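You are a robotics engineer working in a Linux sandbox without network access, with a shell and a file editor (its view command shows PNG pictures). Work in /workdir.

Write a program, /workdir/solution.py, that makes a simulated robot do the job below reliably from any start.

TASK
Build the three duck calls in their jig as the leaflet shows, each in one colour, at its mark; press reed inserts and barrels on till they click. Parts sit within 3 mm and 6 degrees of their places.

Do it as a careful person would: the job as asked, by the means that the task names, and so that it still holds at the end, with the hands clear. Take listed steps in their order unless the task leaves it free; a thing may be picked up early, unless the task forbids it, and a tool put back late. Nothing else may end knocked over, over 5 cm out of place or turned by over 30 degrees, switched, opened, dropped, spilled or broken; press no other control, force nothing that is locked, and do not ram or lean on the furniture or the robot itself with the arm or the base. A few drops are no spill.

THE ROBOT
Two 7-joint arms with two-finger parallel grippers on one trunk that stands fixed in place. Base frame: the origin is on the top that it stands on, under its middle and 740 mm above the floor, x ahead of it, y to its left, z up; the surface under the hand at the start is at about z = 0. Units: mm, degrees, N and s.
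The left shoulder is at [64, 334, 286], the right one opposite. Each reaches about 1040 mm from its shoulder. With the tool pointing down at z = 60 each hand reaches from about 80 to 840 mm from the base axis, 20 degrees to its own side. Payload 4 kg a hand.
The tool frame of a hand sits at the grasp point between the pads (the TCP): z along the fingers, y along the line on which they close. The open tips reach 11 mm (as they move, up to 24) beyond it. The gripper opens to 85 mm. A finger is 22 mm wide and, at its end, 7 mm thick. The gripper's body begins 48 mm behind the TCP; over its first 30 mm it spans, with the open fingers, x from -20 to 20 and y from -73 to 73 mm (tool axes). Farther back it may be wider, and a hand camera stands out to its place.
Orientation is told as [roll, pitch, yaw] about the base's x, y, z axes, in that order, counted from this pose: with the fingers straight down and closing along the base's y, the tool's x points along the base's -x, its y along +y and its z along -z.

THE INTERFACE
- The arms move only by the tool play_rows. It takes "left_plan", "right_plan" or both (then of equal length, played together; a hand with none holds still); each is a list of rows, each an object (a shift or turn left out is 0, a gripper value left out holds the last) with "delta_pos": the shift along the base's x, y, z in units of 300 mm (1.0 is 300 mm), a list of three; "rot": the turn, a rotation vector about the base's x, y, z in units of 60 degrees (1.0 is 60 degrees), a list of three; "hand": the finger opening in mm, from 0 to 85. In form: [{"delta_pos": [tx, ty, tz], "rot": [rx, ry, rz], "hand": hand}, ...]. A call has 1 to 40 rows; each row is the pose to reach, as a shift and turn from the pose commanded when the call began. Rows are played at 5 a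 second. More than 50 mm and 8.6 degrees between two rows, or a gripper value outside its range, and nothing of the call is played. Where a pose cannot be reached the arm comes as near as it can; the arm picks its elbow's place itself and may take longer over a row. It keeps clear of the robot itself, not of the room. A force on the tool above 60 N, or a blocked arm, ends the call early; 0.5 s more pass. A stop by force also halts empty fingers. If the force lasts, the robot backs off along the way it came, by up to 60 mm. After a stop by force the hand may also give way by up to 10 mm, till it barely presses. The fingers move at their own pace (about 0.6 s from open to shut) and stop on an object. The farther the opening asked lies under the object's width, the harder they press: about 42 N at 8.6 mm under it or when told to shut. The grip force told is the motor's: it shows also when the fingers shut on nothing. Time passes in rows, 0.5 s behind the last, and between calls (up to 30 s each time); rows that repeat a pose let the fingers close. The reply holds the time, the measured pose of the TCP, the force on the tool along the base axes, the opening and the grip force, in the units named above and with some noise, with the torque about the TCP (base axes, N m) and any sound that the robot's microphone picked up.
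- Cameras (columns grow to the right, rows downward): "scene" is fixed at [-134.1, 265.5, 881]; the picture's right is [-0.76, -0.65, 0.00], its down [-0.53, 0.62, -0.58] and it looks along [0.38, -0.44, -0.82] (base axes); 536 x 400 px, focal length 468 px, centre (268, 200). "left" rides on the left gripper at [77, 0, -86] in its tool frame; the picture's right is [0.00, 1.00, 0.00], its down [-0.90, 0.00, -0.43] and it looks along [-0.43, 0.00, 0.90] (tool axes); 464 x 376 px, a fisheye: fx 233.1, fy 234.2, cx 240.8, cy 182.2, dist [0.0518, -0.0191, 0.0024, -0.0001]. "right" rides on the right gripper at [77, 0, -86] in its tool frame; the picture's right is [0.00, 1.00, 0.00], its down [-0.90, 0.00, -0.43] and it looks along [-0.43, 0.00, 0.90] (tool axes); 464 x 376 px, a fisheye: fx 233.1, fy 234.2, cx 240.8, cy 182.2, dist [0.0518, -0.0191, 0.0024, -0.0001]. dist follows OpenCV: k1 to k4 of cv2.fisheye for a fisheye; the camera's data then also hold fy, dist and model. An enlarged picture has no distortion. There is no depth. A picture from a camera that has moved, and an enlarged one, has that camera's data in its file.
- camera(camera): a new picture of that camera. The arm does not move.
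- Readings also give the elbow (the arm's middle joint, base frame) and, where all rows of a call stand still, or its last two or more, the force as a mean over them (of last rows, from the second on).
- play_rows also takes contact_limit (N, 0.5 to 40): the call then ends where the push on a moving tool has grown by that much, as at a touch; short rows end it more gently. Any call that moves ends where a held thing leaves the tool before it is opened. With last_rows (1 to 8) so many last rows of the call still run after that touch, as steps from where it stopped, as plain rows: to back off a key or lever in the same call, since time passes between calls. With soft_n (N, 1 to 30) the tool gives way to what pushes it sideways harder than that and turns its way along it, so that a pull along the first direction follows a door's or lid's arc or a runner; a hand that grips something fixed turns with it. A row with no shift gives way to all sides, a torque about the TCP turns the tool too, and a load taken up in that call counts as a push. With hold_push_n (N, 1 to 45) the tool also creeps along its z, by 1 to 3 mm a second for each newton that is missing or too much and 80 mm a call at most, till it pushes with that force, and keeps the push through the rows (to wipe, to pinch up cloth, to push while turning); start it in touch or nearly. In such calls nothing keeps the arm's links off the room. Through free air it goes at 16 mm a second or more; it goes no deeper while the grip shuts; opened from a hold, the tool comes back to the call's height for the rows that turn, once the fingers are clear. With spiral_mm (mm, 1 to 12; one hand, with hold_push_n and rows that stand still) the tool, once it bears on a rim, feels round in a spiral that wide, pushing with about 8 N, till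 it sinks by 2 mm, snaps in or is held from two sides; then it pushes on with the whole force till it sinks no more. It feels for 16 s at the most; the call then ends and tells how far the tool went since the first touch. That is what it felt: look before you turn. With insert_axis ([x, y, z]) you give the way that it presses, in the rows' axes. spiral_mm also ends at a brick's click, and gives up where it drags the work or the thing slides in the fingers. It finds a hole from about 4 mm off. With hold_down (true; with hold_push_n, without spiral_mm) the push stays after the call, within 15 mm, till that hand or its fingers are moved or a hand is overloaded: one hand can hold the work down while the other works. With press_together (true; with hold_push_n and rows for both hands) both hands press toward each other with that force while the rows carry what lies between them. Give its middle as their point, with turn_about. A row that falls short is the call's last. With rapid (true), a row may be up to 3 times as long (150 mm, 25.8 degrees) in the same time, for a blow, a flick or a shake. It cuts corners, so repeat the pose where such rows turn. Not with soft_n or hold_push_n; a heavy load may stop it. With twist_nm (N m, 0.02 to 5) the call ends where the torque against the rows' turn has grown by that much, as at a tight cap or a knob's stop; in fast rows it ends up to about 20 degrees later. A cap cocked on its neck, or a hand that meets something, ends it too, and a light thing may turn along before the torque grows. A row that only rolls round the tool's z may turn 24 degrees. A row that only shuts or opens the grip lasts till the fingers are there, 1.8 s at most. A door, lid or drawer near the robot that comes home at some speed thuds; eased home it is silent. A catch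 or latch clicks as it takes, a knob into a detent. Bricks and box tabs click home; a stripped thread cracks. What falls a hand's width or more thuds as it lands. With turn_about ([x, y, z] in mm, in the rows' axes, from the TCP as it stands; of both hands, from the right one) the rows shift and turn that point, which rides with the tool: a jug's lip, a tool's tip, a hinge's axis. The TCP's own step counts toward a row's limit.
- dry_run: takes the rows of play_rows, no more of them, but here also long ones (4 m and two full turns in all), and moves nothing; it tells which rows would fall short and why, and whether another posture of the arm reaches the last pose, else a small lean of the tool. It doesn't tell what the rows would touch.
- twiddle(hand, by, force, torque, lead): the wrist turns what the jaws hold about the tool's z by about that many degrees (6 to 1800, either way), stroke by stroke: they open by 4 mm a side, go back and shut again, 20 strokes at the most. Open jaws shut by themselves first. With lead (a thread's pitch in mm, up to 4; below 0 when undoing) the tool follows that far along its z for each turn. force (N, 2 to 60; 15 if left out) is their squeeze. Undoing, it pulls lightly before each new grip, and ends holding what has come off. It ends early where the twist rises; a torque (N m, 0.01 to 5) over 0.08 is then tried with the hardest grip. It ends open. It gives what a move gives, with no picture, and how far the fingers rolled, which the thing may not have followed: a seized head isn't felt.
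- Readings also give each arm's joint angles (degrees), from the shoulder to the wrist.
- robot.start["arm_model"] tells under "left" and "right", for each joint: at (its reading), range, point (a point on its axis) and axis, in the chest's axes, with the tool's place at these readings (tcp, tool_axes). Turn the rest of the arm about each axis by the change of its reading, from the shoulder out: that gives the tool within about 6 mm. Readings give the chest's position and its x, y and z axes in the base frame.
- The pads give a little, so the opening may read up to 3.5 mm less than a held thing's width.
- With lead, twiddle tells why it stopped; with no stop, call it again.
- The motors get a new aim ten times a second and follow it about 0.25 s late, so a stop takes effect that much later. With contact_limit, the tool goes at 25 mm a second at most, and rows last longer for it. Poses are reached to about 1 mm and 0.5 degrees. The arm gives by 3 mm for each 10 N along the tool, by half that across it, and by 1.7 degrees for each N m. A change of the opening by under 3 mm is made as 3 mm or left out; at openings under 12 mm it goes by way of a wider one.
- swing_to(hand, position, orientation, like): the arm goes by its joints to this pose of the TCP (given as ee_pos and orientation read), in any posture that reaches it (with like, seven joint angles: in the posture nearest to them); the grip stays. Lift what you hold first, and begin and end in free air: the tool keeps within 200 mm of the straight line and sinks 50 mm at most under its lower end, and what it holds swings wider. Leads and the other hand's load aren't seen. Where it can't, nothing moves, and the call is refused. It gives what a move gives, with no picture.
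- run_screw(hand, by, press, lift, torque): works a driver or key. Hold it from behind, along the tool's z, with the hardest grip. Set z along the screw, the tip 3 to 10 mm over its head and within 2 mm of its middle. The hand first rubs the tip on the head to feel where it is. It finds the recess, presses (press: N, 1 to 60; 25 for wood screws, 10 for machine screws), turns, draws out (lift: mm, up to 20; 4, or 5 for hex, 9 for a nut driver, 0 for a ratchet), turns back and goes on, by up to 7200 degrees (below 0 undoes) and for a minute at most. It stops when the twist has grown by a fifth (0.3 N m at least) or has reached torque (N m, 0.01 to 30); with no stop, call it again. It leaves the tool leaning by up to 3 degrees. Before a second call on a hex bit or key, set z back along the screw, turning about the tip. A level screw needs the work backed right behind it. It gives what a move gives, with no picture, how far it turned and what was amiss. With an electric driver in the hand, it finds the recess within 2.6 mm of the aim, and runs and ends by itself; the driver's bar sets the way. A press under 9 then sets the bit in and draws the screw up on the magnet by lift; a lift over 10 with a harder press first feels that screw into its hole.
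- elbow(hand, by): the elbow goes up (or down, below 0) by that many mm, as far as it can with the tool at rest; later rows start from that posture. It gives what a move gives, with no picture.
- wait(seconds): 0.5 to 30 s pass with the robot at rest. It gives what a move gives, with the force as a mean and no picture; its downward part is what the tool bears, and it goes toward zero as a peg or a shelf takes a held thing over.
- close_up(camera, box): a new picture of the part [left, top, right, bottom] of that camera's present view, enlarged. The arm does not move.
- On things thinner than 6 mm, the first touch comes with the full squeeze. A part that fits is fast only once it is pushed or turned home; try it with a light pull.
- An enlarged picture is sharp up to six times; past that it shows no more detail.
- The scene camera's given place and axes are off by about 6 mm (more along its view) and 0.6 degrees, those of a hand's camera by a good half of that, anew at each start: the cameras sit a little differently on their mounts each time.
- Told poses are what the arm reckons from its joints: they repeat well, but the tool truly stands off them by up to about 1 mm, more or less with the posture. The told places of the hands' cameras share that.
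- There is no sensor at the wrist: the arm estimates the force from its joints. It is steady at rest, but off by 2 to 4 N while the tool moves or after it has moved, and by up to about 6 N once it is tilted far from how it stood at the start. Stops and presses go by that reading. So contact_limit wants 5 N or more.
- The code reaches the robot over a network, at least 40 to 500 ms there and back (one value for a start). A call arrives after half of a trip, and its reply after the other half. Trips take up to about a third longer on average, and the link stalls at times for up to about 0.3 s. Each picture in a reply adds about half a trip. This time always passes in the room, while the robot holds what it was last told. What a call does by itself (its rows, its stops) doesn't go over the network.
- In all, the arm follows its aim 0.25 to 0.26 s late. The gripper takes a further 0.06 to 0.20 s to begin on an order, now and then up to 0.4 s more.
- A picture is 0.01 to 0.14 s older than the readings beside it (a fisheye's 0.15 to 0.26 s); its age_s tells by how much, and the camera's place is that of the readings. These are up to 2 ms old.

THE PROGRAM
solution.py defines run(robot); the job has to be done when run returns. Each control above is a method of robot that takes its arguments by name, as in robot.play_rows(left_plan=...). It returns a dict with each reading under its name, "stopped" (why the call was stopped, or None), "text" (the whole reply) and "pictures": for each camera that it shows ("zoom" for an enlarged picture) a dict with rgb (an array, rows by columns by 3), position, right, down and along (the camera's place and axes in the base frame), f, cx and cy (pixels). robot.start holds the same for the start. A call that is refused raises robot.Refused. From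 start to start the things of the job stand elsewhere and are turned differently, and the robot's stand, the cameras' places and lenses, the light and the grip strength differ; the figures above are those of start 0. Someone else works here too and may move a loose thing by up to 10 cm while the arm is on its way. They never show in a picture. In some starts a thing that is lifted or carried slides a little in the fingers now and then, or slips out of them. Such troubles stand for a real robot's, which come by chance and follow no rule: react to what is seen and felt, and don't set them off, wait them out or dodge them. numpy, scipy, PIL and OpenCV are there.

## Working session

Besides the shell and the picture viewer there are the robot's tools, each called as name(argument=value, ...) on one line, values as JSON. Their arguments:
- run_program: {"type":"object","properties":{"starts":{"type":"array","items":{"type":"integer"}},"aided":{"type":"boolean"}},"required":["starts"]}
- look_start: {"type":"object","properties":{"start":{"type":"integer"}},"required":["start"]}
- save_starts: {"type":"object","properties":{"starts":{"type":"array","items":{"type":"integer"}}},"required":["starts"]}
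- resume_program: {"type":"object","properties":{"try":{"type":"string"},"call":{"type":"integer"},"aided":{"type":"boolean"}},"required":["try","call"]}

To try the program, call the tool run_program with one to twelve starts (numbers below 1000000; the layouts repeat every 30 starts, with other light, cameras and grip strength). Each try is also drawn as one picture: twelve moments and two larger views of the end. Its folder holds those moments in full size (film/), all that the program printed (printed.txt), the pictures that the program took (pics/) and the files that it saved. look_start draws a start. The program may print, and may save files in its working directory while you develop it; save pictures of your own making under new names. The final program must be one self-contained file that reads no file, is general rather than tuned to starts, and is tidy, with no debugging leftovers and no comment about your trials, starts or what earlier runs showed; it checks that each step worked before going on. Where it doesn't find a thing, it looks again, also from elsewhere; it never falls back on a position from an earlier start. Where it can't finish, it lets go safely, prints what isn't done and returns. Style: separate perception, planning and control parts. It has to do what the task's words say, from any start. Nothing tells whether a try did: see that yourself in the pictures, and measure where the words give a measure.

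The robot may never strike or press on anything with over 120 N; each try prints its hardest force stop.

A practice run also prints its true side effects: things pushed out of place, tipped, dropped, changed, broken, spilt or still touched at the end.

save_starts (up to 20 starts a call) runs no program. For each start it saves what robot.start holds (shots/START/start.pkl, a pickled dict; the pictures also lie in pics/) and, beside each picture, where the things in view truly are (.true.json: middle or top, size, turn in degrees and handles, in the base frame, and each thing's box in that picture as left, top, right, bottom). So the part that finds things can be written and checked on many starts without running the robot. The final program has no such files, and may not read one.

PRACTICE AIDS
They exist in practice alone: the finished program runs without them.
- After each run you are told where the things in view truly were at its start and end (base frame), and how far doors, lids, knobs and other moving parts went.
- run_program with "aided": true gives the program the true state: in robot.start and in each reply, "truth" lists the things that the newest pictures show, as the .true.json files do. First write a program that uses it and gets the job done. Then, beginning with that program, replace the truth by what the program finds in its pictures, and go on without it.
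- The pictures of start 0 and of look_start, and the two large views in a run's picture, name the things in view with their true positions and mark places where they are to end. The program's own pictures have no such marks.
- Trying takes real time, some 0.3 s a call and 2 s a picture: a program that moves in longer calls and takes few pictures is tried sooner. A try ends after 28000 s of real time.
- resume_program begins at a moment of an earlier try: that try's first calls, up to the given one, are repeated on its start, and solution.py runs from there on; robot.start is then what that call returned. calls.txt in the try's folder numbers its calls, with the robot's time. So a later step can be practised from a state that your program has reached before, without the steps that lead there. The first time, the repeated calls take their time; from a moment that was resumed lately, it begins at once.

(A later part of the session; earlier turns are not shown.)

```bash
cd /workdir; sed -n 345,700p src/d_perception.py
```

```text
    differences are taken for the former and large ones for the latter, unless a touch has told its height.
    """
    tip, half = fingertip(opening), opening / 2
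    hand = [Thing("hand", Box(*corners), tool) for corners in (
        ((-10, half + 2.5, tip - 60), (10, half + 20, tip - 1)), ((-10, -half - 20, tip - 60), (10, -half - 2.5, tip - 1)),
        ((-19, -40, -80), (19, 40, -47)))]
    pads = shift(origin(tool) + (tip - 8) * axis_of(tool)) @ level_axes(tool)
    if height_known:
        starts = [(x * pads[:3, 0], (1.5, 0.3, 0.2, 0, 0.5, 0)) for x in (0, -3, 3, -6, 6)]
    else:
        starts = [(0 * Z, (0.8, 0.3, 0.2, 0, 0.3, 0)), *((z * Z, (0.25, 0.3, 1.3, 0, 0.3, 0)) for z in (-2.5, -5, -8))]
    found = []
    for offset, spread in starts:
        pose, share, _ = fit([view.unmasked()], part.at(shift(offset) @ part.pose), spread, hand, pads)
        aside, _, up = np.abs(origin(pose - part.pose) @ pads[:3, :3])
        found.append((share - (0.01 * aside if height_known else 0.04 * aside ** 2 + min(0.05 * up, 0.1)), pose))
    note("held", *[f"{s:.2f}{(origin(p - part.pose) @ pads[:3, :3]).round(1)}" for s, p in found])
    return best_of(found)[1]


def calibrate(camera, jig, views, fingers, finger_view):
    """Set a camera's correction so that its views of the jig and of its own fingers agree.

    Returns the jig's pose, or None if they don't.
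    """
    spread = np.array([20, 20, 0.2, 0.15, 0.15, 3, 3, 3, 3, 0.4, 0.4, 0.4])
    fits = [fit([view], jig, (6, 6, 4, 0.5, 0.5, 1.2)) for view in views]
    jig_matches, finger_matches = [matches[0] for _, share, matches in fits if share > 0.5], []
    if len(jig_matches) < 2:
        return None

    def unpacked(x):
        return jig.pose @ shift(x[:3]) @ twist(x[3:6]), shift(x[6:9]) @ twist(x[9:])

    def errors(x):
        pose, correction = unpacked(x)
        return np.concatenate([*(match.errors(pose, match.view.told @ correction) for match in jig_matches),
                               *(match.errors(fingers.pose, match.view.told @ correction) for match in finger_matches),
                               np.repeat(x / spread * 0.3, 25)])

    for slack in (2.0, 0.7, 0.3):
        solution = least_squares(errors, np.zeros(12), loss="soft_l1", f_scale=0.7)
        pose, camera.correction = unpacked(solution.x)
        _, share, finger_matches = fit([finger_view.unmasked()], fingers, (slack, slack, slack, 0, 0, 0), frame=fingers.pose)
        note("fingers", share, local(fingers.pose, origin(_)))
    note("calibrated", solution.x, origin(pose), heading(pose[:3, 0]), np.median(np.abs(solution.fun[:-300])))
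    return pose if share > 0.35 and np.median(np.abs(solution.fun[:-300])) < 1.5 else None


def likeness(views, part, others):
    """How well the colours that the views show on a part are those that it has there, from 0 to 1."""
    matches = [np.zeros(0)]
    for view, (patch, points) in itertools.product(views, part.shape.patches.items()):
        pixels = view.project(placed(part.pose, points[in_sight(view, part, points, others)]))
        matches.append(view.read(view.tint(part.colour if patch == "own" else patch), pixels)[view.read(view.filled, pixels) > 0])
    matches = np.concatenate(matches)
    return matches.sum() / 255 / (len(matches) + 2)


def table_spots(spacing):
    return lattice(np.arange(-220, 780, spacing), np.arange(-720, 720, spacing), (0,))


def stances(kind, lying):
    """The poses in which a part can rest on the table, with its middle over the origin."""
    if not lying:
        return np.eye(4)[None]
    height, tilt = kind.lying
    return shift(height * Z) @ turn(Z, np.arange(0, 360, 20.0)) @ turn(Y, tilt) @ shift(-kind.shape.middle)


def settled(part):
    """The pose of a part that rests on the table, and stands or lies over the same spot as this one."""
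    height, tilt = (part.shape.length / 2, 0) if part.upright else part.kind.lying
    axis = axis_of(part.pose)
    levelled = twist(unit(np.cross(Z, axis)) * (tilt - angle_between(axis, Z))) @ part.pose
    return moved_to(levelled, part.middle * (1, 1, 0) + height * Z) @ shift(-part.shape.middle)


def variants(part):
    """The poses of a part that fill about the same room: end for end, and turned about its axis."""
    pivot = shift(part.middle)
    ends = pivot @ turn(Z, (0.0,) if part.upright or part.kind is BAND else (0.0, 180.0)) @ inverse(pivot) @ part.pose
    return (ends[:, None] @ turn(Z, np.arange(0, 360, 45.0) if part.kind.keyed else np.zeros(1))).reshape(-1, 4, 4)


def fit_part(views, part, others, slide, swivel, lift=0.0, tip=0.0):
    """Fit a part that may be off by these shifts and turns. Returns a score, from 0 to 2, and its pose."""
    roll = 3 * swivel * part.kind.keyed
    turns = (tip, tip, roll) if part.upright else (roll, tip, swivel)
    frame = shift(part.middle) @ turn(Z, heading(axis_of(part.pose)))
    pose, share, _ = fit(views, part, (slide, slide, lift, *turns), others, frame)
    return 1.5 * share + 0.5 * likeness(views, part.at(pose), others), pose


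def best_of(found):
    return max(found, key=lambda item: item[0], default=(0.0, None))


def best_order(scores):
    """The colours for three places, from a score for each place (rows) and colour (columns)."""
    order = max(itertools.permutations(range(3)), key=lambda order: scores[range(3), order].sum())
    return [COLOURS[i] for i in order]


class Scene:
    """What is known of the table."""

    def __init__(self):
        self.leaflet = self.jig = self.block = None
        self.parts = [Thing(f"{colour} {kind.name}", kind.shape, None, kind, colour)
                      for kind in KINDS for colour in (("brass",) * 3 if kind is BAND else COLOURS)]
        self.calls = {colour: [] for colour in COLOURS}
        self.sockets = {}

    @property
    def things(self):
        return [thing for thing in (self.leaflet, self.jig, self.block, *self.parts) if thing and thing.pose is not None]

    @property
    def loose(self):
        return [part for part in self.parts if not any(part in call for call in self.calls.values())]

    def around(self, thing):
        return [other for other in self.things if other is not thing]

    def home(self, kind, colour):
        return self.jig.pose @ shift((0, self.sockets[colour], kind.home))

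    def find_leaflet(self, views):
        def white(poses, points, doubt):
            return showing(views, "white", placed(poses[:, None], points), doubt)

        def rating(poses):
            border = white(poses, LEAFLET.inside, 0.5) - white(poses, LEAFLET.outside, 0)
            return white(poses, LEAFLET.page[None], 1)[:, 0] * (border.mean(1) + border.min(1)) / 2

        spots = lattice(np.arange(250, 850, 12), np.arange(-500, 500, 16), (0,))
        seeds = (shift(spots)[:, None] @ turn(Z, np.arange(-32, 33, 4.0)) @ LEAFLET.STANCE).reshape(-1, 4, 4)
        for score, pose in search(rating, LEAFLET, seeds, (8, 2), keep=12)[:1]:
            note("leaflet", score, origin(pose))
            if score > 0.27:
                self.leaflet = Thing("leaflet", LEAFLET, pose, berth=8)
                self.leaflet.pose = fit(views, self.leaflet, (5, 4, 0, 0, 0, 1.2), frame=shift(origin(pose)))[0]

    def find_jig(self, views):
        def rating(poses):
            marks = showing(clear, "any", placed(poses[:, None], MARKS))
            return rate(clear, JIG, "dark", poses) * (0.3 + 0.7 * marks.min(1))

        clear = [view.without(self.things) for view in views]
        seeds = seed_poses(clear, JIG, "dark", turn(Z, np.arange(0, 360, 12.0)), table_spots(12))
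        candidates = [Thing("jig", JIG, pose) for _, pose in search(rating, JIG, seeds, (6, 4), keep=12)[:3]]
        shares = [edge_support(views, jig, (4, 4, 0, 0, 0, 1), self.things) for jig in candidates]
        note("jig", np.array(shares), [origin(jig.pose) for jig in candidates])
        if max(shares, default=0) > 0.6:
            self.jig = candidates[np.argmax(shares)]
            marks = placed(self.jig.pose, MARKS)
            self.sockets = dict(zip(best_order(np.transpose([showing(views, c, marks) for c in COLOURS])), SOCKETS))

    def colour_under(self, pose):
        """The colour of the socket that a pose is over, or None."""
        return next((colour for colour in COLOURS if np.hypot(*origin(pose - self.home(BELL, colour))[:2]) < 8), None)

    def open_calls(self, part):
        """The colours of the calls whose next part this can be."""
        return [colour for colour, call in self.calls.items() if part.colour in (colour, "brass") and len(call) == KINDS.index(part.kind)]

    def place_of(self, part):
        """The colour of the call that a loose part stands on as its next part, however far from home; or None."""
        colour = self.colour_under(part.pose)
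        return colour if part.upright and colour in self.open_calls(part) else None

    def is_home(self, part):
        colour = self.place_of(part)
        if colour is None or part.kind.clicks and not part.pressed:
            return False
        home = self.home(part.kind, colour)
        off, turned = origin(part.pose - home), np.abs(rotvec_between(home, part.pose)[2]) * part.kind.keyed
        note("home?", off, angle_between(axis_of(part.pose), Z), turned)
        return np.hypot(*off[:2]) < 4 and abs(off[2]) < 2.2 and angle_between(axis_of(part.pose), Z) < 4.5 and turned < 4

    def adopt(self, part):
        """Count a part that is home as part of its call."""
        if self.is_home(part):
            colour = self.place_of(part)
            part.pose = self.home(part.kind, colour)
            self.calls[colour].append(part)

    def cleared(self, views, part=None):
        """The views without all that is known, but for one part, and could be taken for a part."""
        marks = [Thing("mark", MARK, self.jig.pose @ shift(y * Y)) for y in SOCKETS]
        known = [thing for thing in self.around(part) if thing.kind or thing is self.leaflet]
        return [view.without(known + marks) for view in views]

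    def find_block(self, views):
        seeds = seed_poses(views, BLOCK, "pale", turn(Z, np.arange(0, 180, 12.0)), table_spots(8))
        score, pose = best_of(search(lambda poses: rate(views, BLOCK, "pale", poses), BLOCK, seeds, (4, 4)))
        note("block", score)
        self.block = Thing("reed block", BLOCK, pose) if score > 0.4 else None

    def read_block(self, views):
        """From close views of the block: which insert stands in each slot, and how it faces."""
        block, wanted = self.block, {part.colour: part for part in self.loose if part.kind is INSERT}
        block.pose = fit(views, block, (3, 3, 0, 0, 0, 2), self.around(block))[0]
        slots = block.pose @ shift(np.outer(SLOTS, Y) + SLOT_FLOOR * Z)
        scores = np.transpose([showing(views, colour, placed(slots, COLLAR)) for colour in COLOURS])
        note("slots", scores.ravel())
        for slot, colour in zip(slots, best_order(scores)):
            if colour in wanted:
                part = wanted[colour]
                others, facings = self.around(part), variants(part.at(slot))
                score, pose = best_of(fit_part(views, part.at(facing), others, 0.8, 5) for facing in facings)
                square = min(facings[::4], key=lambda facing: abs(rotvec_between(facing, pose)[2]))
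                note("slot", colour, score, origin(pose - slot), rotvec_between(square, pose)[2], heading(pose[:3, 0]))
                if score > SURE:
                    part.pose = moved_to(square, origin(pose)) if abs(rotvec_between(square, pose)[2]) < 4 else pose

    def find_parts(self, views):
        """Find anew the block, and the loose parts that stand or lie on the table as they do at first.

        The others are left without a pose.
        """
        for part in self.loose:
            part.pose = None
        self.block = None
        clear, known, candidates = self.cleared(views), self.things, []
        self.find_block(clear)
        for part in {part.name: part for part in self.loose if part.kind is not INSERT}.values():
            lying = part.kind is BARREL
            seeds = seed_poses(clear, part.shape, part.colour, stances(part.kind, lying)[:9], table_spots(8 if lying else 5))
            seeds = seeds[self.jig.distance(placed(seeds, part.shape.middle[None])[:, 0] * (1, 1, 0)) > 8]
            found = search(lambda poses: rate(clear, part.shape, part.colour, poses), part.shape, seeds, (3, 7 * lying), keep=8)
            for score, rough in found[:4 if part.kind is BAND else 2]:
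                spread = (2.5, 2.5, 0, 0, 0, 3 * lying)
                support, pose = best_of((edge_support(views, part.at(pose), spread, known), pose) for pose in variants(part.at(rough)))
                note(part.name, score, support, origin(pose))
                if score + support > 1.12:
                    candidates.append((score + support, part.at(fit(views, part.at(pose), spread, known)[0])))
        for _, found in sorted(candidates, key=lambda candidate: -candidate[0]):
            part = next((part for part in self.loose if part.name == found.name and part.pose is None), None)
            if part and all(thing.distance(found.middle[None])[0] > 2 for thing in self.things):
                part.pose = found.pose

    def resting_poses(self, clear, part, spots, keep):
        """The best poses, by tint, of a part that stands or lies over the spots, on the table or on something."""
        low = np.concatenate([stances(part.kind, False), stances(part.kind, True)])
        tops = [thing.distance(spots + 10 * Z) < 20 for thing in (self.jig, self.block) if thing]
        seeds = np.concatenate([seed_poses(clear, part.shape, part.colour, low, spots),
                                seed_poses(clear, part.shape, part.colour, shift(21 * Z) @ low, spots[np.any(tops, axis=0)])])
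        upright = axis_of(seeds)[:, 2] > 0.7
        found = [item for group in (seeds[upright], seeds[~upright])
                 for item in search(lambda poses: rate(clear, part.shape, part.colour, poses), part.shape, group, (3, 7), keep)]
        return sorted(found, key=lambda item: -item[0])

    def seated_poses(self, part):
        """The poses of a part on the calls that it may be on, from home upwards."""
        kind = part.kind
        rises = shift(np.outer(np.arange(0, min(kind.entry - kind.home, 30), 6), Z))
        return [pose for colour in self.open_calls(part) for pose in rises @ self.home(kind, colour)]

    def likely_places(self, views, part):
        """Where a part that has strayed is worth a close look, the likeliest place first."""
        found = self.resting_poses(self.cleared(views, part), part, table_spots(7), 6)
        found += [(0.6 * likeness(views, part.at(pose), self.around(part)), pose) for pose in self.seated_poses(part)]
        if not found:
            return []
        scores, poses = (np.array(column) for column in zip(*found))
        best = [i for i in best_apart(part.shape, poses, scores, 4, 40) if scores[i] > 0.15]
        note("likely", part.name, [(round(float(scores[i]), 2), part.at(poses[i]).middle.round()) for i in best])
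        return [part.at(poses[i]).middle for i in best]

    def examine(self, views, part, place):
        """Find a part, however it stands or lies, in close views of a place. Returns whether it is there."""
        others = self.around(part)
        spots = place * (1, 1, 0) + lattice(*[np.arange(-32, 33, 4)] * 2, (0,))
        found = self.resting_poses(self.cleared(views, part), part, spots, 4)
        rough = [pose for score, pose in found[:4] if score > 0.5 * found[0][0]]
        rough += [pose for pose in self.seated_poses(part) if np.hypot(*(origin(pose) - place)[:2]) < 30]
        trials = [part.at(pose) for pose in rough for pose in variants(part.at(pose))]
        trials = sorted(trials, key=lambda trial: -likeness(views, trial, others))[:24]
        fits = sorted((fit_part(views, trial, others, 3, 6, 2.5, 3) for trial in trials), key=lambda item: -item[0])[:3]
        fits += [fit_part(views, part.at(pose), others, 3, 5, 5, 10) for _, pose in fits]
        score, pose = best_of(fit_part(views, part.at(pose), others, 1, 2, 1, 2) for _, pose in fits)
        note("examine", part.name, np.array([f[0] for f in found[:4]]), np.array([f[0] for f in fits]), score, pose is not None and (part.at(pose).middle, axis_of(pose), pose[:3, 0]))
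        if score < SURE:
            return False
        upside_down = part.kind is BAND and axis_of(pose)[2] < 0
        part.pose = pose @ shift(part.shape.length * Z) @ turn(X, 180) if upside_down else pose
        if np.abs(placed(settled(part), part.shape.core) - placed(part.pose, part.shape.core)).max() < 2.5:
            part.pose = settled(part)
        return True

    def find_near(self, view, part):
        """Look for a part close to where it was, and update its pose. Returns whether it shows there."""
        others, swivel = self.around(part), 0.4 if part.upright else 2.5
        seeds = shift(lattice(*[np.arange(-15, 16, 2.5)] * 2, (0,))) @ part.pose
        found = search(lambda poses: rate([view], part.shape, part.colour, poses), part.shape, seeds, (1.5, 4 * (not part.upright)), 2)
        rough = [part.pose, *(pose for _, pose in found)]
        score, pose = best_of(fit_part([view], part.at(pose), others, 2.5, swivel) for pose in rough)
        if part.kind is BARREL and not part.upright:
            other_score, other_pose = fit_part([view], part.at(variants(part.at(pose))[1]), others, 2.5, swivel)
            note("other end", other_score)
            score, pose = best_of([(score, pose), (other_score - 0.1, other_pose)])
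        note("near", part.name, score, origin(pose - part.pose), rotvec_between(part.pose, pose))
        part.pose = pose
        return score > LIKELY

    def seen_goal(self, view, goal):
        """Where one view shows a goal on the jig: over its socket, or over the bell that stands there."""
        jig = fit([view], self.jig, (1, 1, 0.5, 0, 0, 0.15), self.around(self.jig))[0]
        offset = origin(jig @ inverse(self.jig.pose) @ goal - goal)
        note("jig", offset)
        for bell in self.calls[self.colour_under(goal)][:1]:
            pose, share, _ = fit([view], bell.at(shift(offset) @ bell.pose), (0.5, 0.5, 0, 0, 0, 0), self.around(bell))
            note("bell", share, origin(pose - bell.pose))
            if share > 0.3:
                offset = origin(pose - bell.pose)
        return shift(offset * (1, 1, 0)) @ goal

    def shows(self, view, part):
        """Whether a part shows where it is thought to be."""
        score, _ = fit_part([view], part, self.around(part), 1.5, 1.5, 1.5)
        note("done", score)
        return score > LIKELY

    def verify(self, views, part):
        """Measure a part of a call in close views; one that isn't home counts as loose again."""
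        self.calls[self.colour_under(part.pose)].remove(part)
        for slack in (1, 0.4):
            score, part.pose = fit_part(views, part, self.around(part), 2 * slack, 2 * slack, 3 * slack, 2 * slack)
        note("verify", part.name, score)
        if score > LIKELY:
            self.adopt(part)
```

```bash
cd /workdir; cat src/e_planning.py src/f_hand.py
```

```text
# ======================================================================================
# Planning
# ======================================================================================

HIGH = 350.0
BACK_OFF = 65.0
TIP_PAST_AXIS = 8.0
PALM_ROOM = 55.0  # how far a part may reach from the grip towards the palm
SWIVELS = np.array([0.0, -20, 20, -40, 40])
MIN_SLACK = 7.0
ROLLS = ((8, 32), (2, 20), (-4, 10))  # how far behind a part's top the fingertips touch it, and their stroke


@dataclass
class Transfer:
    """How one hand takes a part to its goal."""
    side: str
    posture: np.ndarray  # at the entry, high above the part
    grip: np.ndarray     # the tool's pose in the part's frame
    route: np.ndarray    # tool poses from above the part to above its goal
    goal: np.ndarray     # the part's pose at the end
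    opening: float       # of the fingers on the way to the part and away from it
    cost: float


def grip_poses(part, spin, lean):
    """The tool's poses in a part's frame: spun about the part's axis, and leaning from it about the closing line."""
    kind, cos, sin = part.kind, np.cos(np.radians(lean)), np.abs(np.sin(np.radians(lean)))
    height = np.maximum(kind.grip_floor + TIP_PAST_AXIS * cos + PAD_HALF_WIDTH * sin,
                        kind.shape.length - (PALM_ROOM - kind.shape.radius * sin) / np.maximum(cos, 1e-3))
    grips = (shift(height[:, None] * Z) @ tool_pose(np.zeros(3), pitch=lean, yaw=spin)
             @ shift((TIP_PAST_AXIS - fingertip(kind.grip_width)) * Z))
    if part.upright:
        return grips
    # Where the table is in the way, the pads' lowest corners take the part, nearer to its foot.
    excess = np.maximum(TIP_PAST_AXIS * sin + PAD_HALF_WIDTH * cos + 1.5 - kind.lying[0], 0)
    return shift(excess[:, None] * (part.pose[2, :3] - 2 * Z)) @ grips


def backed_off(pose, distance=BACK_OFF):
    return pose @ shift(-distance * Z)


def legs(poses, counts):
    """Straight paths through stacks of poses; the first pose is left out."""
    return np.stack([blend(a, b, t) for a, b, n in zip(poses, poses[1:], counts) for t in np.arange(1, n + 1) / n], 1)


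def routes(first, last, spin, pivot, curved, steps=12):
    """Paths from first to last that turn the tool by spin, straight or in an arc about pivot."""
    a, b = origin(first) - pivot, origin(last) - pivot
    sweep = np.where(curved, wrap(heading(b) - heading(a)), 0.0)
    b = (turn(Z, -sweep)[:, :3, :3] @ b[..., None])[..., 0]
    tilt = rotvec_between(first, turn(Z, -spin) @ last)
    return np.stack([moved_to(turn(Z, t * spin) @ twist(t * tilt) @ first,
                              pivot + (turn(Z, t * sweep)[:, :3, :3] @ (a + t * (b - a))[..., None])[..., 0])
                     for t in np.linspace(0, 1, steps + 1)], 1)


class Planner:
    """Chooses hands, grips, postures and routes that keep clear of everything known."""

    def __init__(self, arms, scene):
        self.arms, self.scene = arms, scene
        self.random = np.random.default_rng(0)
        self.parked = {side: self.hover_posture(side, tool_pose((190, 620 * arm.outward, 380), yaw=-60 * arm.outward))
                       for side, arm in arms.items()}

    def hover_posture(self, side, pose):
        arm = self.arms[side]
        options = arm.solve(np.tile(pose, (len(SWIVELS), 1, 1)), SWIVELS)
        return options[np.argmin(np.abs(SWIVELS) / 40 + np.maximum(0, 25 - arm.slack(options)))]

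    def room(self, centres, radii, rods, ignore=()):
        """The least gap between spheres and the things and rods, for each set of spheres."""
        gap = np.full(centres.shape[:-1], np.inf)
        low = centres[..., 2] - radii < 330
        for thing in self.scene.things:
            if thing not in ignore:
                gap[low] = np.minimum(gap[low], thing.distance(centres[low]))
        for start, end, radius in rods:
            gap = np.minimum(gap, rod_distance(centres, start, end, radius + 8))
        return (gap - radii).min(-1)

    def other_arm(self, side):
        other = SIDES[1 - SIDES.index(side)]
        return self.arms[other].rods(self.parked[other])

    def hand_room(self, side, poses, opening, ignore=()):
        hand = hand_spheres(opening)
        centres, radii = placed(poses, hand[:, :3]), hand[:, 3]
        rods = [*MAST, *self.other_arm(side), *self.arms[side].rods(self.parked[side])[:2]]
        table = (centres[..., 2] - radii)[..., radii > 5].min(-1) - 4
        return np.minimum(self.room(centres, radii, rods, ignore), table)

    def link_room(self, side, q):
        centres, radii = self.arms[side].link_spheres(q)
        return self.room(centres, radii, [*MAST, *self.other_arm(side)])

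    def strain(self, side, q, path):
        """A cost for postures along paths: infinite where the arm can't follow."""
        arm = self.arms[side]
        slack = arm.slack(q).min(1)
        miss = np.linalg.norm(origin(arm.pose(q)) - origin(path), axis=-1).max(1)
        cost = np.maximum(0, 25 - slack) / 6 + np.maximum(0, 45 - q[..., 3].min(1)) / 10
        return np.where((slack > MIN_SLACK) & (miss < 3) & (q[..., 3].min(1) > 20), cost, np.inf)

    @staticmethod
    def crowding(room):
        return np.where(room > 0, np.maximum(0, 16 - room) / 4, np.inf)

    def viewpoints(self, side, place):
        """Two ways to see a place, from opposite sides if possible: a high posture and poses under it.

        Returns a cost and the ways.
        """
        arm, found = self.arms[side], []
        for yaw in np.arange(0, 360, 20.0):
            high = tool_pose(place * (1, 1, 0) + HIGH * Z, yaw=yaw) @ shift(35 * X)
            low = at_height(high, max(190, place[2] + 110)) @ shift(-25 * X)
            path, q = legs([high[None], low[None]], [5]), self.hover_posture(side, high)
            cost = self.strain(side, arm.track(q[None], path), path)[0] + abs(q[2]) / 60 + abs(np.sin(np.radians(yaw)))
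            clear = self.hand_room(side, path, 85).min() > 10
            if np.isfinite(cost) and min(self.hand_room(side, high, 85), self.link_room(side, q)) > 0:
                found.append((cost + 2 * (not clear), yaw, q, [high, low] if clear else [high]))
        pairs = [(a[0] + b[0] - abs(wrap(a[1] - b[1])) / 30, [a[2:], b[2:]]) for a, b in itertools.combinations(found, 2)]
        return min(pairs, key=lambda pair: pair[0], default=(np.inf, [way[2:] for way in found]))

    @staticmethod
    def grips(part, steep):
        """The grips worth trying, and how little each is liked; steep ones are a last resort."""
        level = heading(part.pose[2, :3])
        if part.upright:
            spins = (0, 180) if part.kind.keyed else level + np.arange(0, 360, 30)
            spin, lean = np.reshape(np.meshgrid(spins, (-45, 45, -60, 60) if steep else (0, -15, 15, -30, 30)), (2, -1))
            return grip_poses(part, spin, lean), np.maximum(lean / 5, -lean / 8)
        lean, flipped = np.reshape(np.meshgrid((75, 90) if steep else (35, 45, 55, 65), (0, 1)), (2, -1))
        return grip_poses(part, level + 180 * (1 - flipped), lean * (2 * flipped - 1)), np.abs(lean - 45) / 10 + 3 * flipped

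    def stacked_with(self, part, *poses):
        """A part, and the others on the axes of the poses: the fingers work closely around these."""
        return [part, *(thing for thing in self.scene.things if thing.kind and thing.upright and any(
            np.hypot(*origin(thing.pose - pose)[:2]) < 8 for pose in poses))]

    def approaches(self, side, part, grips, costs, opening):
        """For each way to reach the part: the grip's index, the postures at entry and grasp, and a cost."""
        arm, grasps = self.arms[side], part.pose @ grips
        above = backed_off(grasps)
        path = legs([grasps, grasps, above, arm.raised(above, HIGH)], (1, 4, 6))
        costs = costs + self.crowding(self.hand_room(side, path, opening, self.stacked_with(part, part.pose)).min(1))
        index = np.repeat(np.flatnonzero(np.isfinite(costs)), len(SWIVELS))
        if not len(index):
            return index, None, None, None
        swivel = np.resize(SWIVELS, len(index))
        q = arm.track(arm.solve(grasps[index], swivel), path[index])
        costs = costs[index] + np.abs(swivel) / 50 + self.strain(side, q, path[index]) + self.crowding(self.link_room(side, q).min(1))
        best = np.argsort(costs)[:min(40, np.isfinite(costs).sum())]
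        return index[best], q[best, -1], q[best, 0], costs[best]

    def transfer(self, part, goals, steep=False, variety=0.0):
        """The best way to bring a part to one of the goals, or None. With variety, less liked ways get their turn."""
        grips, costs = self.grips(part, steep)
        found = [self.transfer_by(side, part, goals, grips, costs + self.random.uniform(0, variety, len(costs))) for side in SIDES]
        return min(filter(None, found), key=lambda plan: plan.cost, default=None)

    def resting_places(self, part):
        """Poses in which to put a part down, as it is now, on the freest spots within easy reach."""
        spots = lattice(np.arange(240, 481, 30), np.arange(-480, 481, 30), (20,))
        room = np.min([thing.distance(spots) for thing in self.scene.around(part)], axis=0)
        merit = np.minimum(room, 130) - 0.05 * np.linalg.norm(spots - part.middle, axis=1)
        spots = spots[best_apart(part.shape, shift(spots), merit * (room > 55), 4, 90)] * (1, 1, 0)
        poses = shift(spots)[:, None] @ turn(Z, np.arange(0, 360, 30.0)) @ shift(-part.middle * (1, 1, 0)) @ settled(part)
        return poses.reshape(-1, 4, 4)

    def supposing(self, part, pose, plan):
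        """The result of some planning, if a part were at another pose."""
        actual, part.pose = part.pose, pose
        result, part.pose = plan(), actual
        return result

    def detour(self, part, goals, variety=0.0):
        """A way to put a part down somewhere from where it can be brought to the goals, or None."""
        places, found = self.resting_places(part), []
        while len(places) and len(found) < 4:
            plan = self.transfer(part, places, False, variety) or self.transfer(part, places, True, variety)
            if plan is None:
                break
            onward = self.supposing(part, plan.goal, lambda: self.transfer(part, goals))
            if onward:
                found.append((-plan.cost - 2 * onward.cost, plan))
            alike = (np.linalg.norm(origin(places - plan.goal), axis=1) < 85) & (angle_between(axis_of(places), axis_of(plan.goal)) < 50)
            places = places[~alike]
        return best_of(found)[1]

    def stroke(self, part, way):
        """The best way to roll a lying part along a level direction under the shut fingertips, or None."""
        behind, length, yaw, lean = np.array([(*roll, *pose) for roll in ROLLS for pose in itertools.product((0, 180), (0, -20, 20, -35, 35))]).T
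        tips = part.middle + part.shape.radius * Z - behind[:, None] * way
        touches = shift(tips) @ tool_pose(np.zeros(3), roll=lean, yaw=heading(way) + yaw) @ shift(-fingertip(0) * Z)
        ends = shift(length[:, None] * way) @ touches
        found = []
        for side in SIDES:
            room = self.hand_room(side, np.stack([ends, backed_off(ends)], 1), 0, [part]).min(1)
            costs = self.crowding(room) + np.abs(lean) / 10 - length / 5
            index, entries, _, costs = self.approaches(side, part, inverse(part.pose) @ touches, costs, 0)
            for i in index[:1]:
                route, goal = np.array([touches[i], ends[i]]), shift(length[i] / 2 * way) @ part.pose
                found.append(Transfer(side, entries[0], inverse(part.pose) @ touches[i], route, goal, 0, costs[0]))
        return min(found, key=lambda plan: plan.cost, default=None)

    def roll(self, part, goals):
        """A stroke that rolls a lying part towards the nearest place where it can be taken, or None."""
        aside = unit(np.cross(Z, axis_of(part.pose)))
        for distance, way in itertools.product((16, 32, 48, 80), (aside, -aside)):
            poses = shift(np.arange(8, distance + 1, 8)[:, None] * way) @ part.pose
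            if min(thing.distance(placed(poses, part.shape.core)).min() for thing in self.scene.around(part)) > 2:
                onward = self.supposing(part, poses[-1], lambda: self.transfer(part, goals) or self.detour(part, goals))
                if onward and (plan := self.stroke(part, way)):
                    return plan
        return None

    def transfer_by(self, side, part, goals, grips, costs):
        near = self.stacked_with(part, part.pose, goals[0])
        arm, kind = self.arms[side], part.kind
        index, entries, starts, costs = self.approaches(side, part, grips, costs, kind.opening)
        if not len(index):
            return None
        places = goals[None] @ grips[index][:, None]
        leaving = np.stack([places, backed_off(places, BACK_OFF / 2), backed_off(places), shift(40 * Z) @ places], 2)
        costs = costs[:, None] + self.crowding(self.hand_room(side, leaving, kind.opening, near).min(2))
        tallest = max((placed(thing.pose, thing.shape.hull)[:, 2].max() for thing in self.scene.around(part) if thing.kind), default=0)
        low = max(tallest, kind.entry) + 30
        best = None
        for curved, foot, surcharge in ((False, low, 0), (True, low, 0.3), (True, 300, 2)):
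            pick, goal = np.nonzero(costs + surcharge < (best.cost if best else np.inf))
            grasps, ends = part.pose @ grips[index[pick]], places[pick, goal]
            spin = wrap(heading(ends[:, :3, 1]) - heading(grasps[:, :3, 1]))
            both = np.r_[np.arange(len(spin)), np.flatnonzero(np.abs(spin) > 90)]
            spin = np.r_[spin, (spin - 360 * np.sign(spin))[both[len(spin):]]]
            cost = costs[pick, goal][both] + surcharge + np.abs(spin) / 240
            keep = np.argsort(cost)[:300]
            if not len(keep):
                continue
            spin, cost, (pick, goal, grasps, ends) = spin[keep], cost[keep], (v[both[keep]] for v in (pick, goal, grasps, ends))
            height = foot + origin(ends)[:, 2] - origin(goals[goal])[:, 2]
            route = routes(at_height(grasps, height), at_height(ends, height), spin, arm.shoulder * (1, 1, 0), curved)
            away = backed_off(ends)
            path = np.concatenate([legs([grasps, route[:, 0]], [5]), route[:, 1:],
                                   legs([route[:, -1], ends, away, arm.raised(away, HIGH)], (4, 2, 4))], 1)
            q = arm.track(starts[pick], path)
            cost = cost + self.strain(side, q, path)
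            for i in np.argsort(cost)[:min(40, np.isfinite(cost).sum())]:
                if best and cost[i] >= best.cost:
                    break
                grip = grips[index[pick[i]]]
                load = placed(route[i] @ inverse(grip), np.linspace(0, kind.shape.length, 5)[:, None] * Z)
                room = min(self.hand_room(side, path[i], kind.opening, near).min(), self.link_room(side, q[i]).min(),
                           self.room(load, np.full(5, kind.shape.radius), MAST, near).min())
                total = cost[i] + float(self.crowding(room)) / 2
                if total < (best.cost if best else np.inf):
                    best = Transfer(side, entries[pick[i]], grip, route[i], goals[goal[i]], kind.opening, total)
        return best


# ======================================================================================
# Control: one hand
# ======================================================================================

GIVE = 0.3  # mm for each newton of push


class Trouble(Exception):
    """A step didn't work."""


class Link:
    """The robot, with its newest readings."""

    def __init__(self, robot):
        self.robot = robot
        self.readings = robot.start
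        self.clicked = False

    def call(self, control, **arguments):
        try:
            reply = getattr(self.robot, control)(**arguments)
        except self.robot.Refused as refusal:
            raise Trouble(f"{control} was refused: {refusal}") from refusal
        if "left_ee_pos" in reply:
            self.readings = reply
        self.clicked |= "snap" in str(reply.get("heard"))
        if reply.get("heard") or reply.get("stopped"): note("  heard", self.readings["clock"], reply.get("heard"), str(reply.get("stopped"))[:110])
        return reply


class Hand:
    def __init__(self, side, link):
        self.side, self.link = side, link
        self.unloaded = np.zeros(3)

    def reading(self, name):
        return np.array(self.link.readings[f"{self.side}_{name}"], float)

    @property
    def pose(self):
        return tool_pose(self.reading("ee_pos"), *self.reading("orientation"))

    @property
    def posture(self):
        return self.reading("joint angles")

    @property
    def opening(self):
        return float(self.reading("grip_width"))

    @property
    def force(self):
        return self.reading("wrist_force")

    @property
    def push(self):
        """The force on the tool since the last tare."""
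        return self.force - self.unloaded

    def tare(self):
        self.unloaded = self.force

    def holds(self, kind):
        return abs(self.opening - kind.grip_width) < 2.5

    def play(self, poses, opening=None, **options):
        start = self.pose
        rows = [{"delta_pos": ((origin(pose) - origin(start)) / 300).tolist(), "rot": (rotvec_between(start, pose) / 60).tolist()}
                for pose in poses]
        if opening is not None:
            rows = [{**row, "hand": float(opening)} for row in rows]
        return self.link.call("play_rows", **{f"{self.side}_plan": rows}, **options)

    def rows_through(self, waypoints, step):
        poses = [self.pose]
        for goal in waypoints:
            last = poses[-1]
            count = int(max(np.linalg.norm(origin(goal) - origin(last)) / step, np.linalg.norm(rotvec_between(last, goal)) / 7)) + 1
            poses += [blend(last, goal, (i + 1) / count) for i in range(count)]
        return poses[1:]

    def move(self, *waypoints, step=35.0, rest=1, opening=None, **options):
        """Go through the waypoints; returns the reply of the last call, which tells of a stop."""
        poses = self.rows_through(waypoints, step) + [waypoints[-1]] * rest
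        for first in range(0, len(poses), 40):
            reply = self.play(poses[first:first + 40], opening, **options)
            if reply["stopped"]:
                break
        return reply

    def go(self, *waypoints, **options):
        """A move through free air that has to arrive."""
        reply = self.move(*waypoints, **options)
        miss = np.linalg.norm(origin(self.pose) - origin(waypoints[-1]))
        if reply["stopped"] or miss > 12:
            raise Trouble(f"the {self.side} hand ended {miss:.0f} mm short: {reply['stopped']}")

    def nudge(self, by):
        self.play([shift(by) @ self.pose] * 2)

    def set_fingers(self, opening):
        return self.play([self.pose] * 3, opening)

    def swing(self, pose, posture):
        reply = self.link.call("swing_to", hand=self.side, position=origin(pose).tolist(),
                               orientation=tool_angles(pose).tolist(), like=np.asarray(posture).tolist())
        if reply["stopped"]:
            raise Trouble(f"the {self.side} arm's swing was stopped: {reply['stopped']}")

    def pause(self):
        self.link.call("wait", seconds=0.5)

    def zoom(self, box):
        return self.link.call("close_up", camera=self.side, box=[int(v) for v in box])["pictures"]["zoom"]
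```

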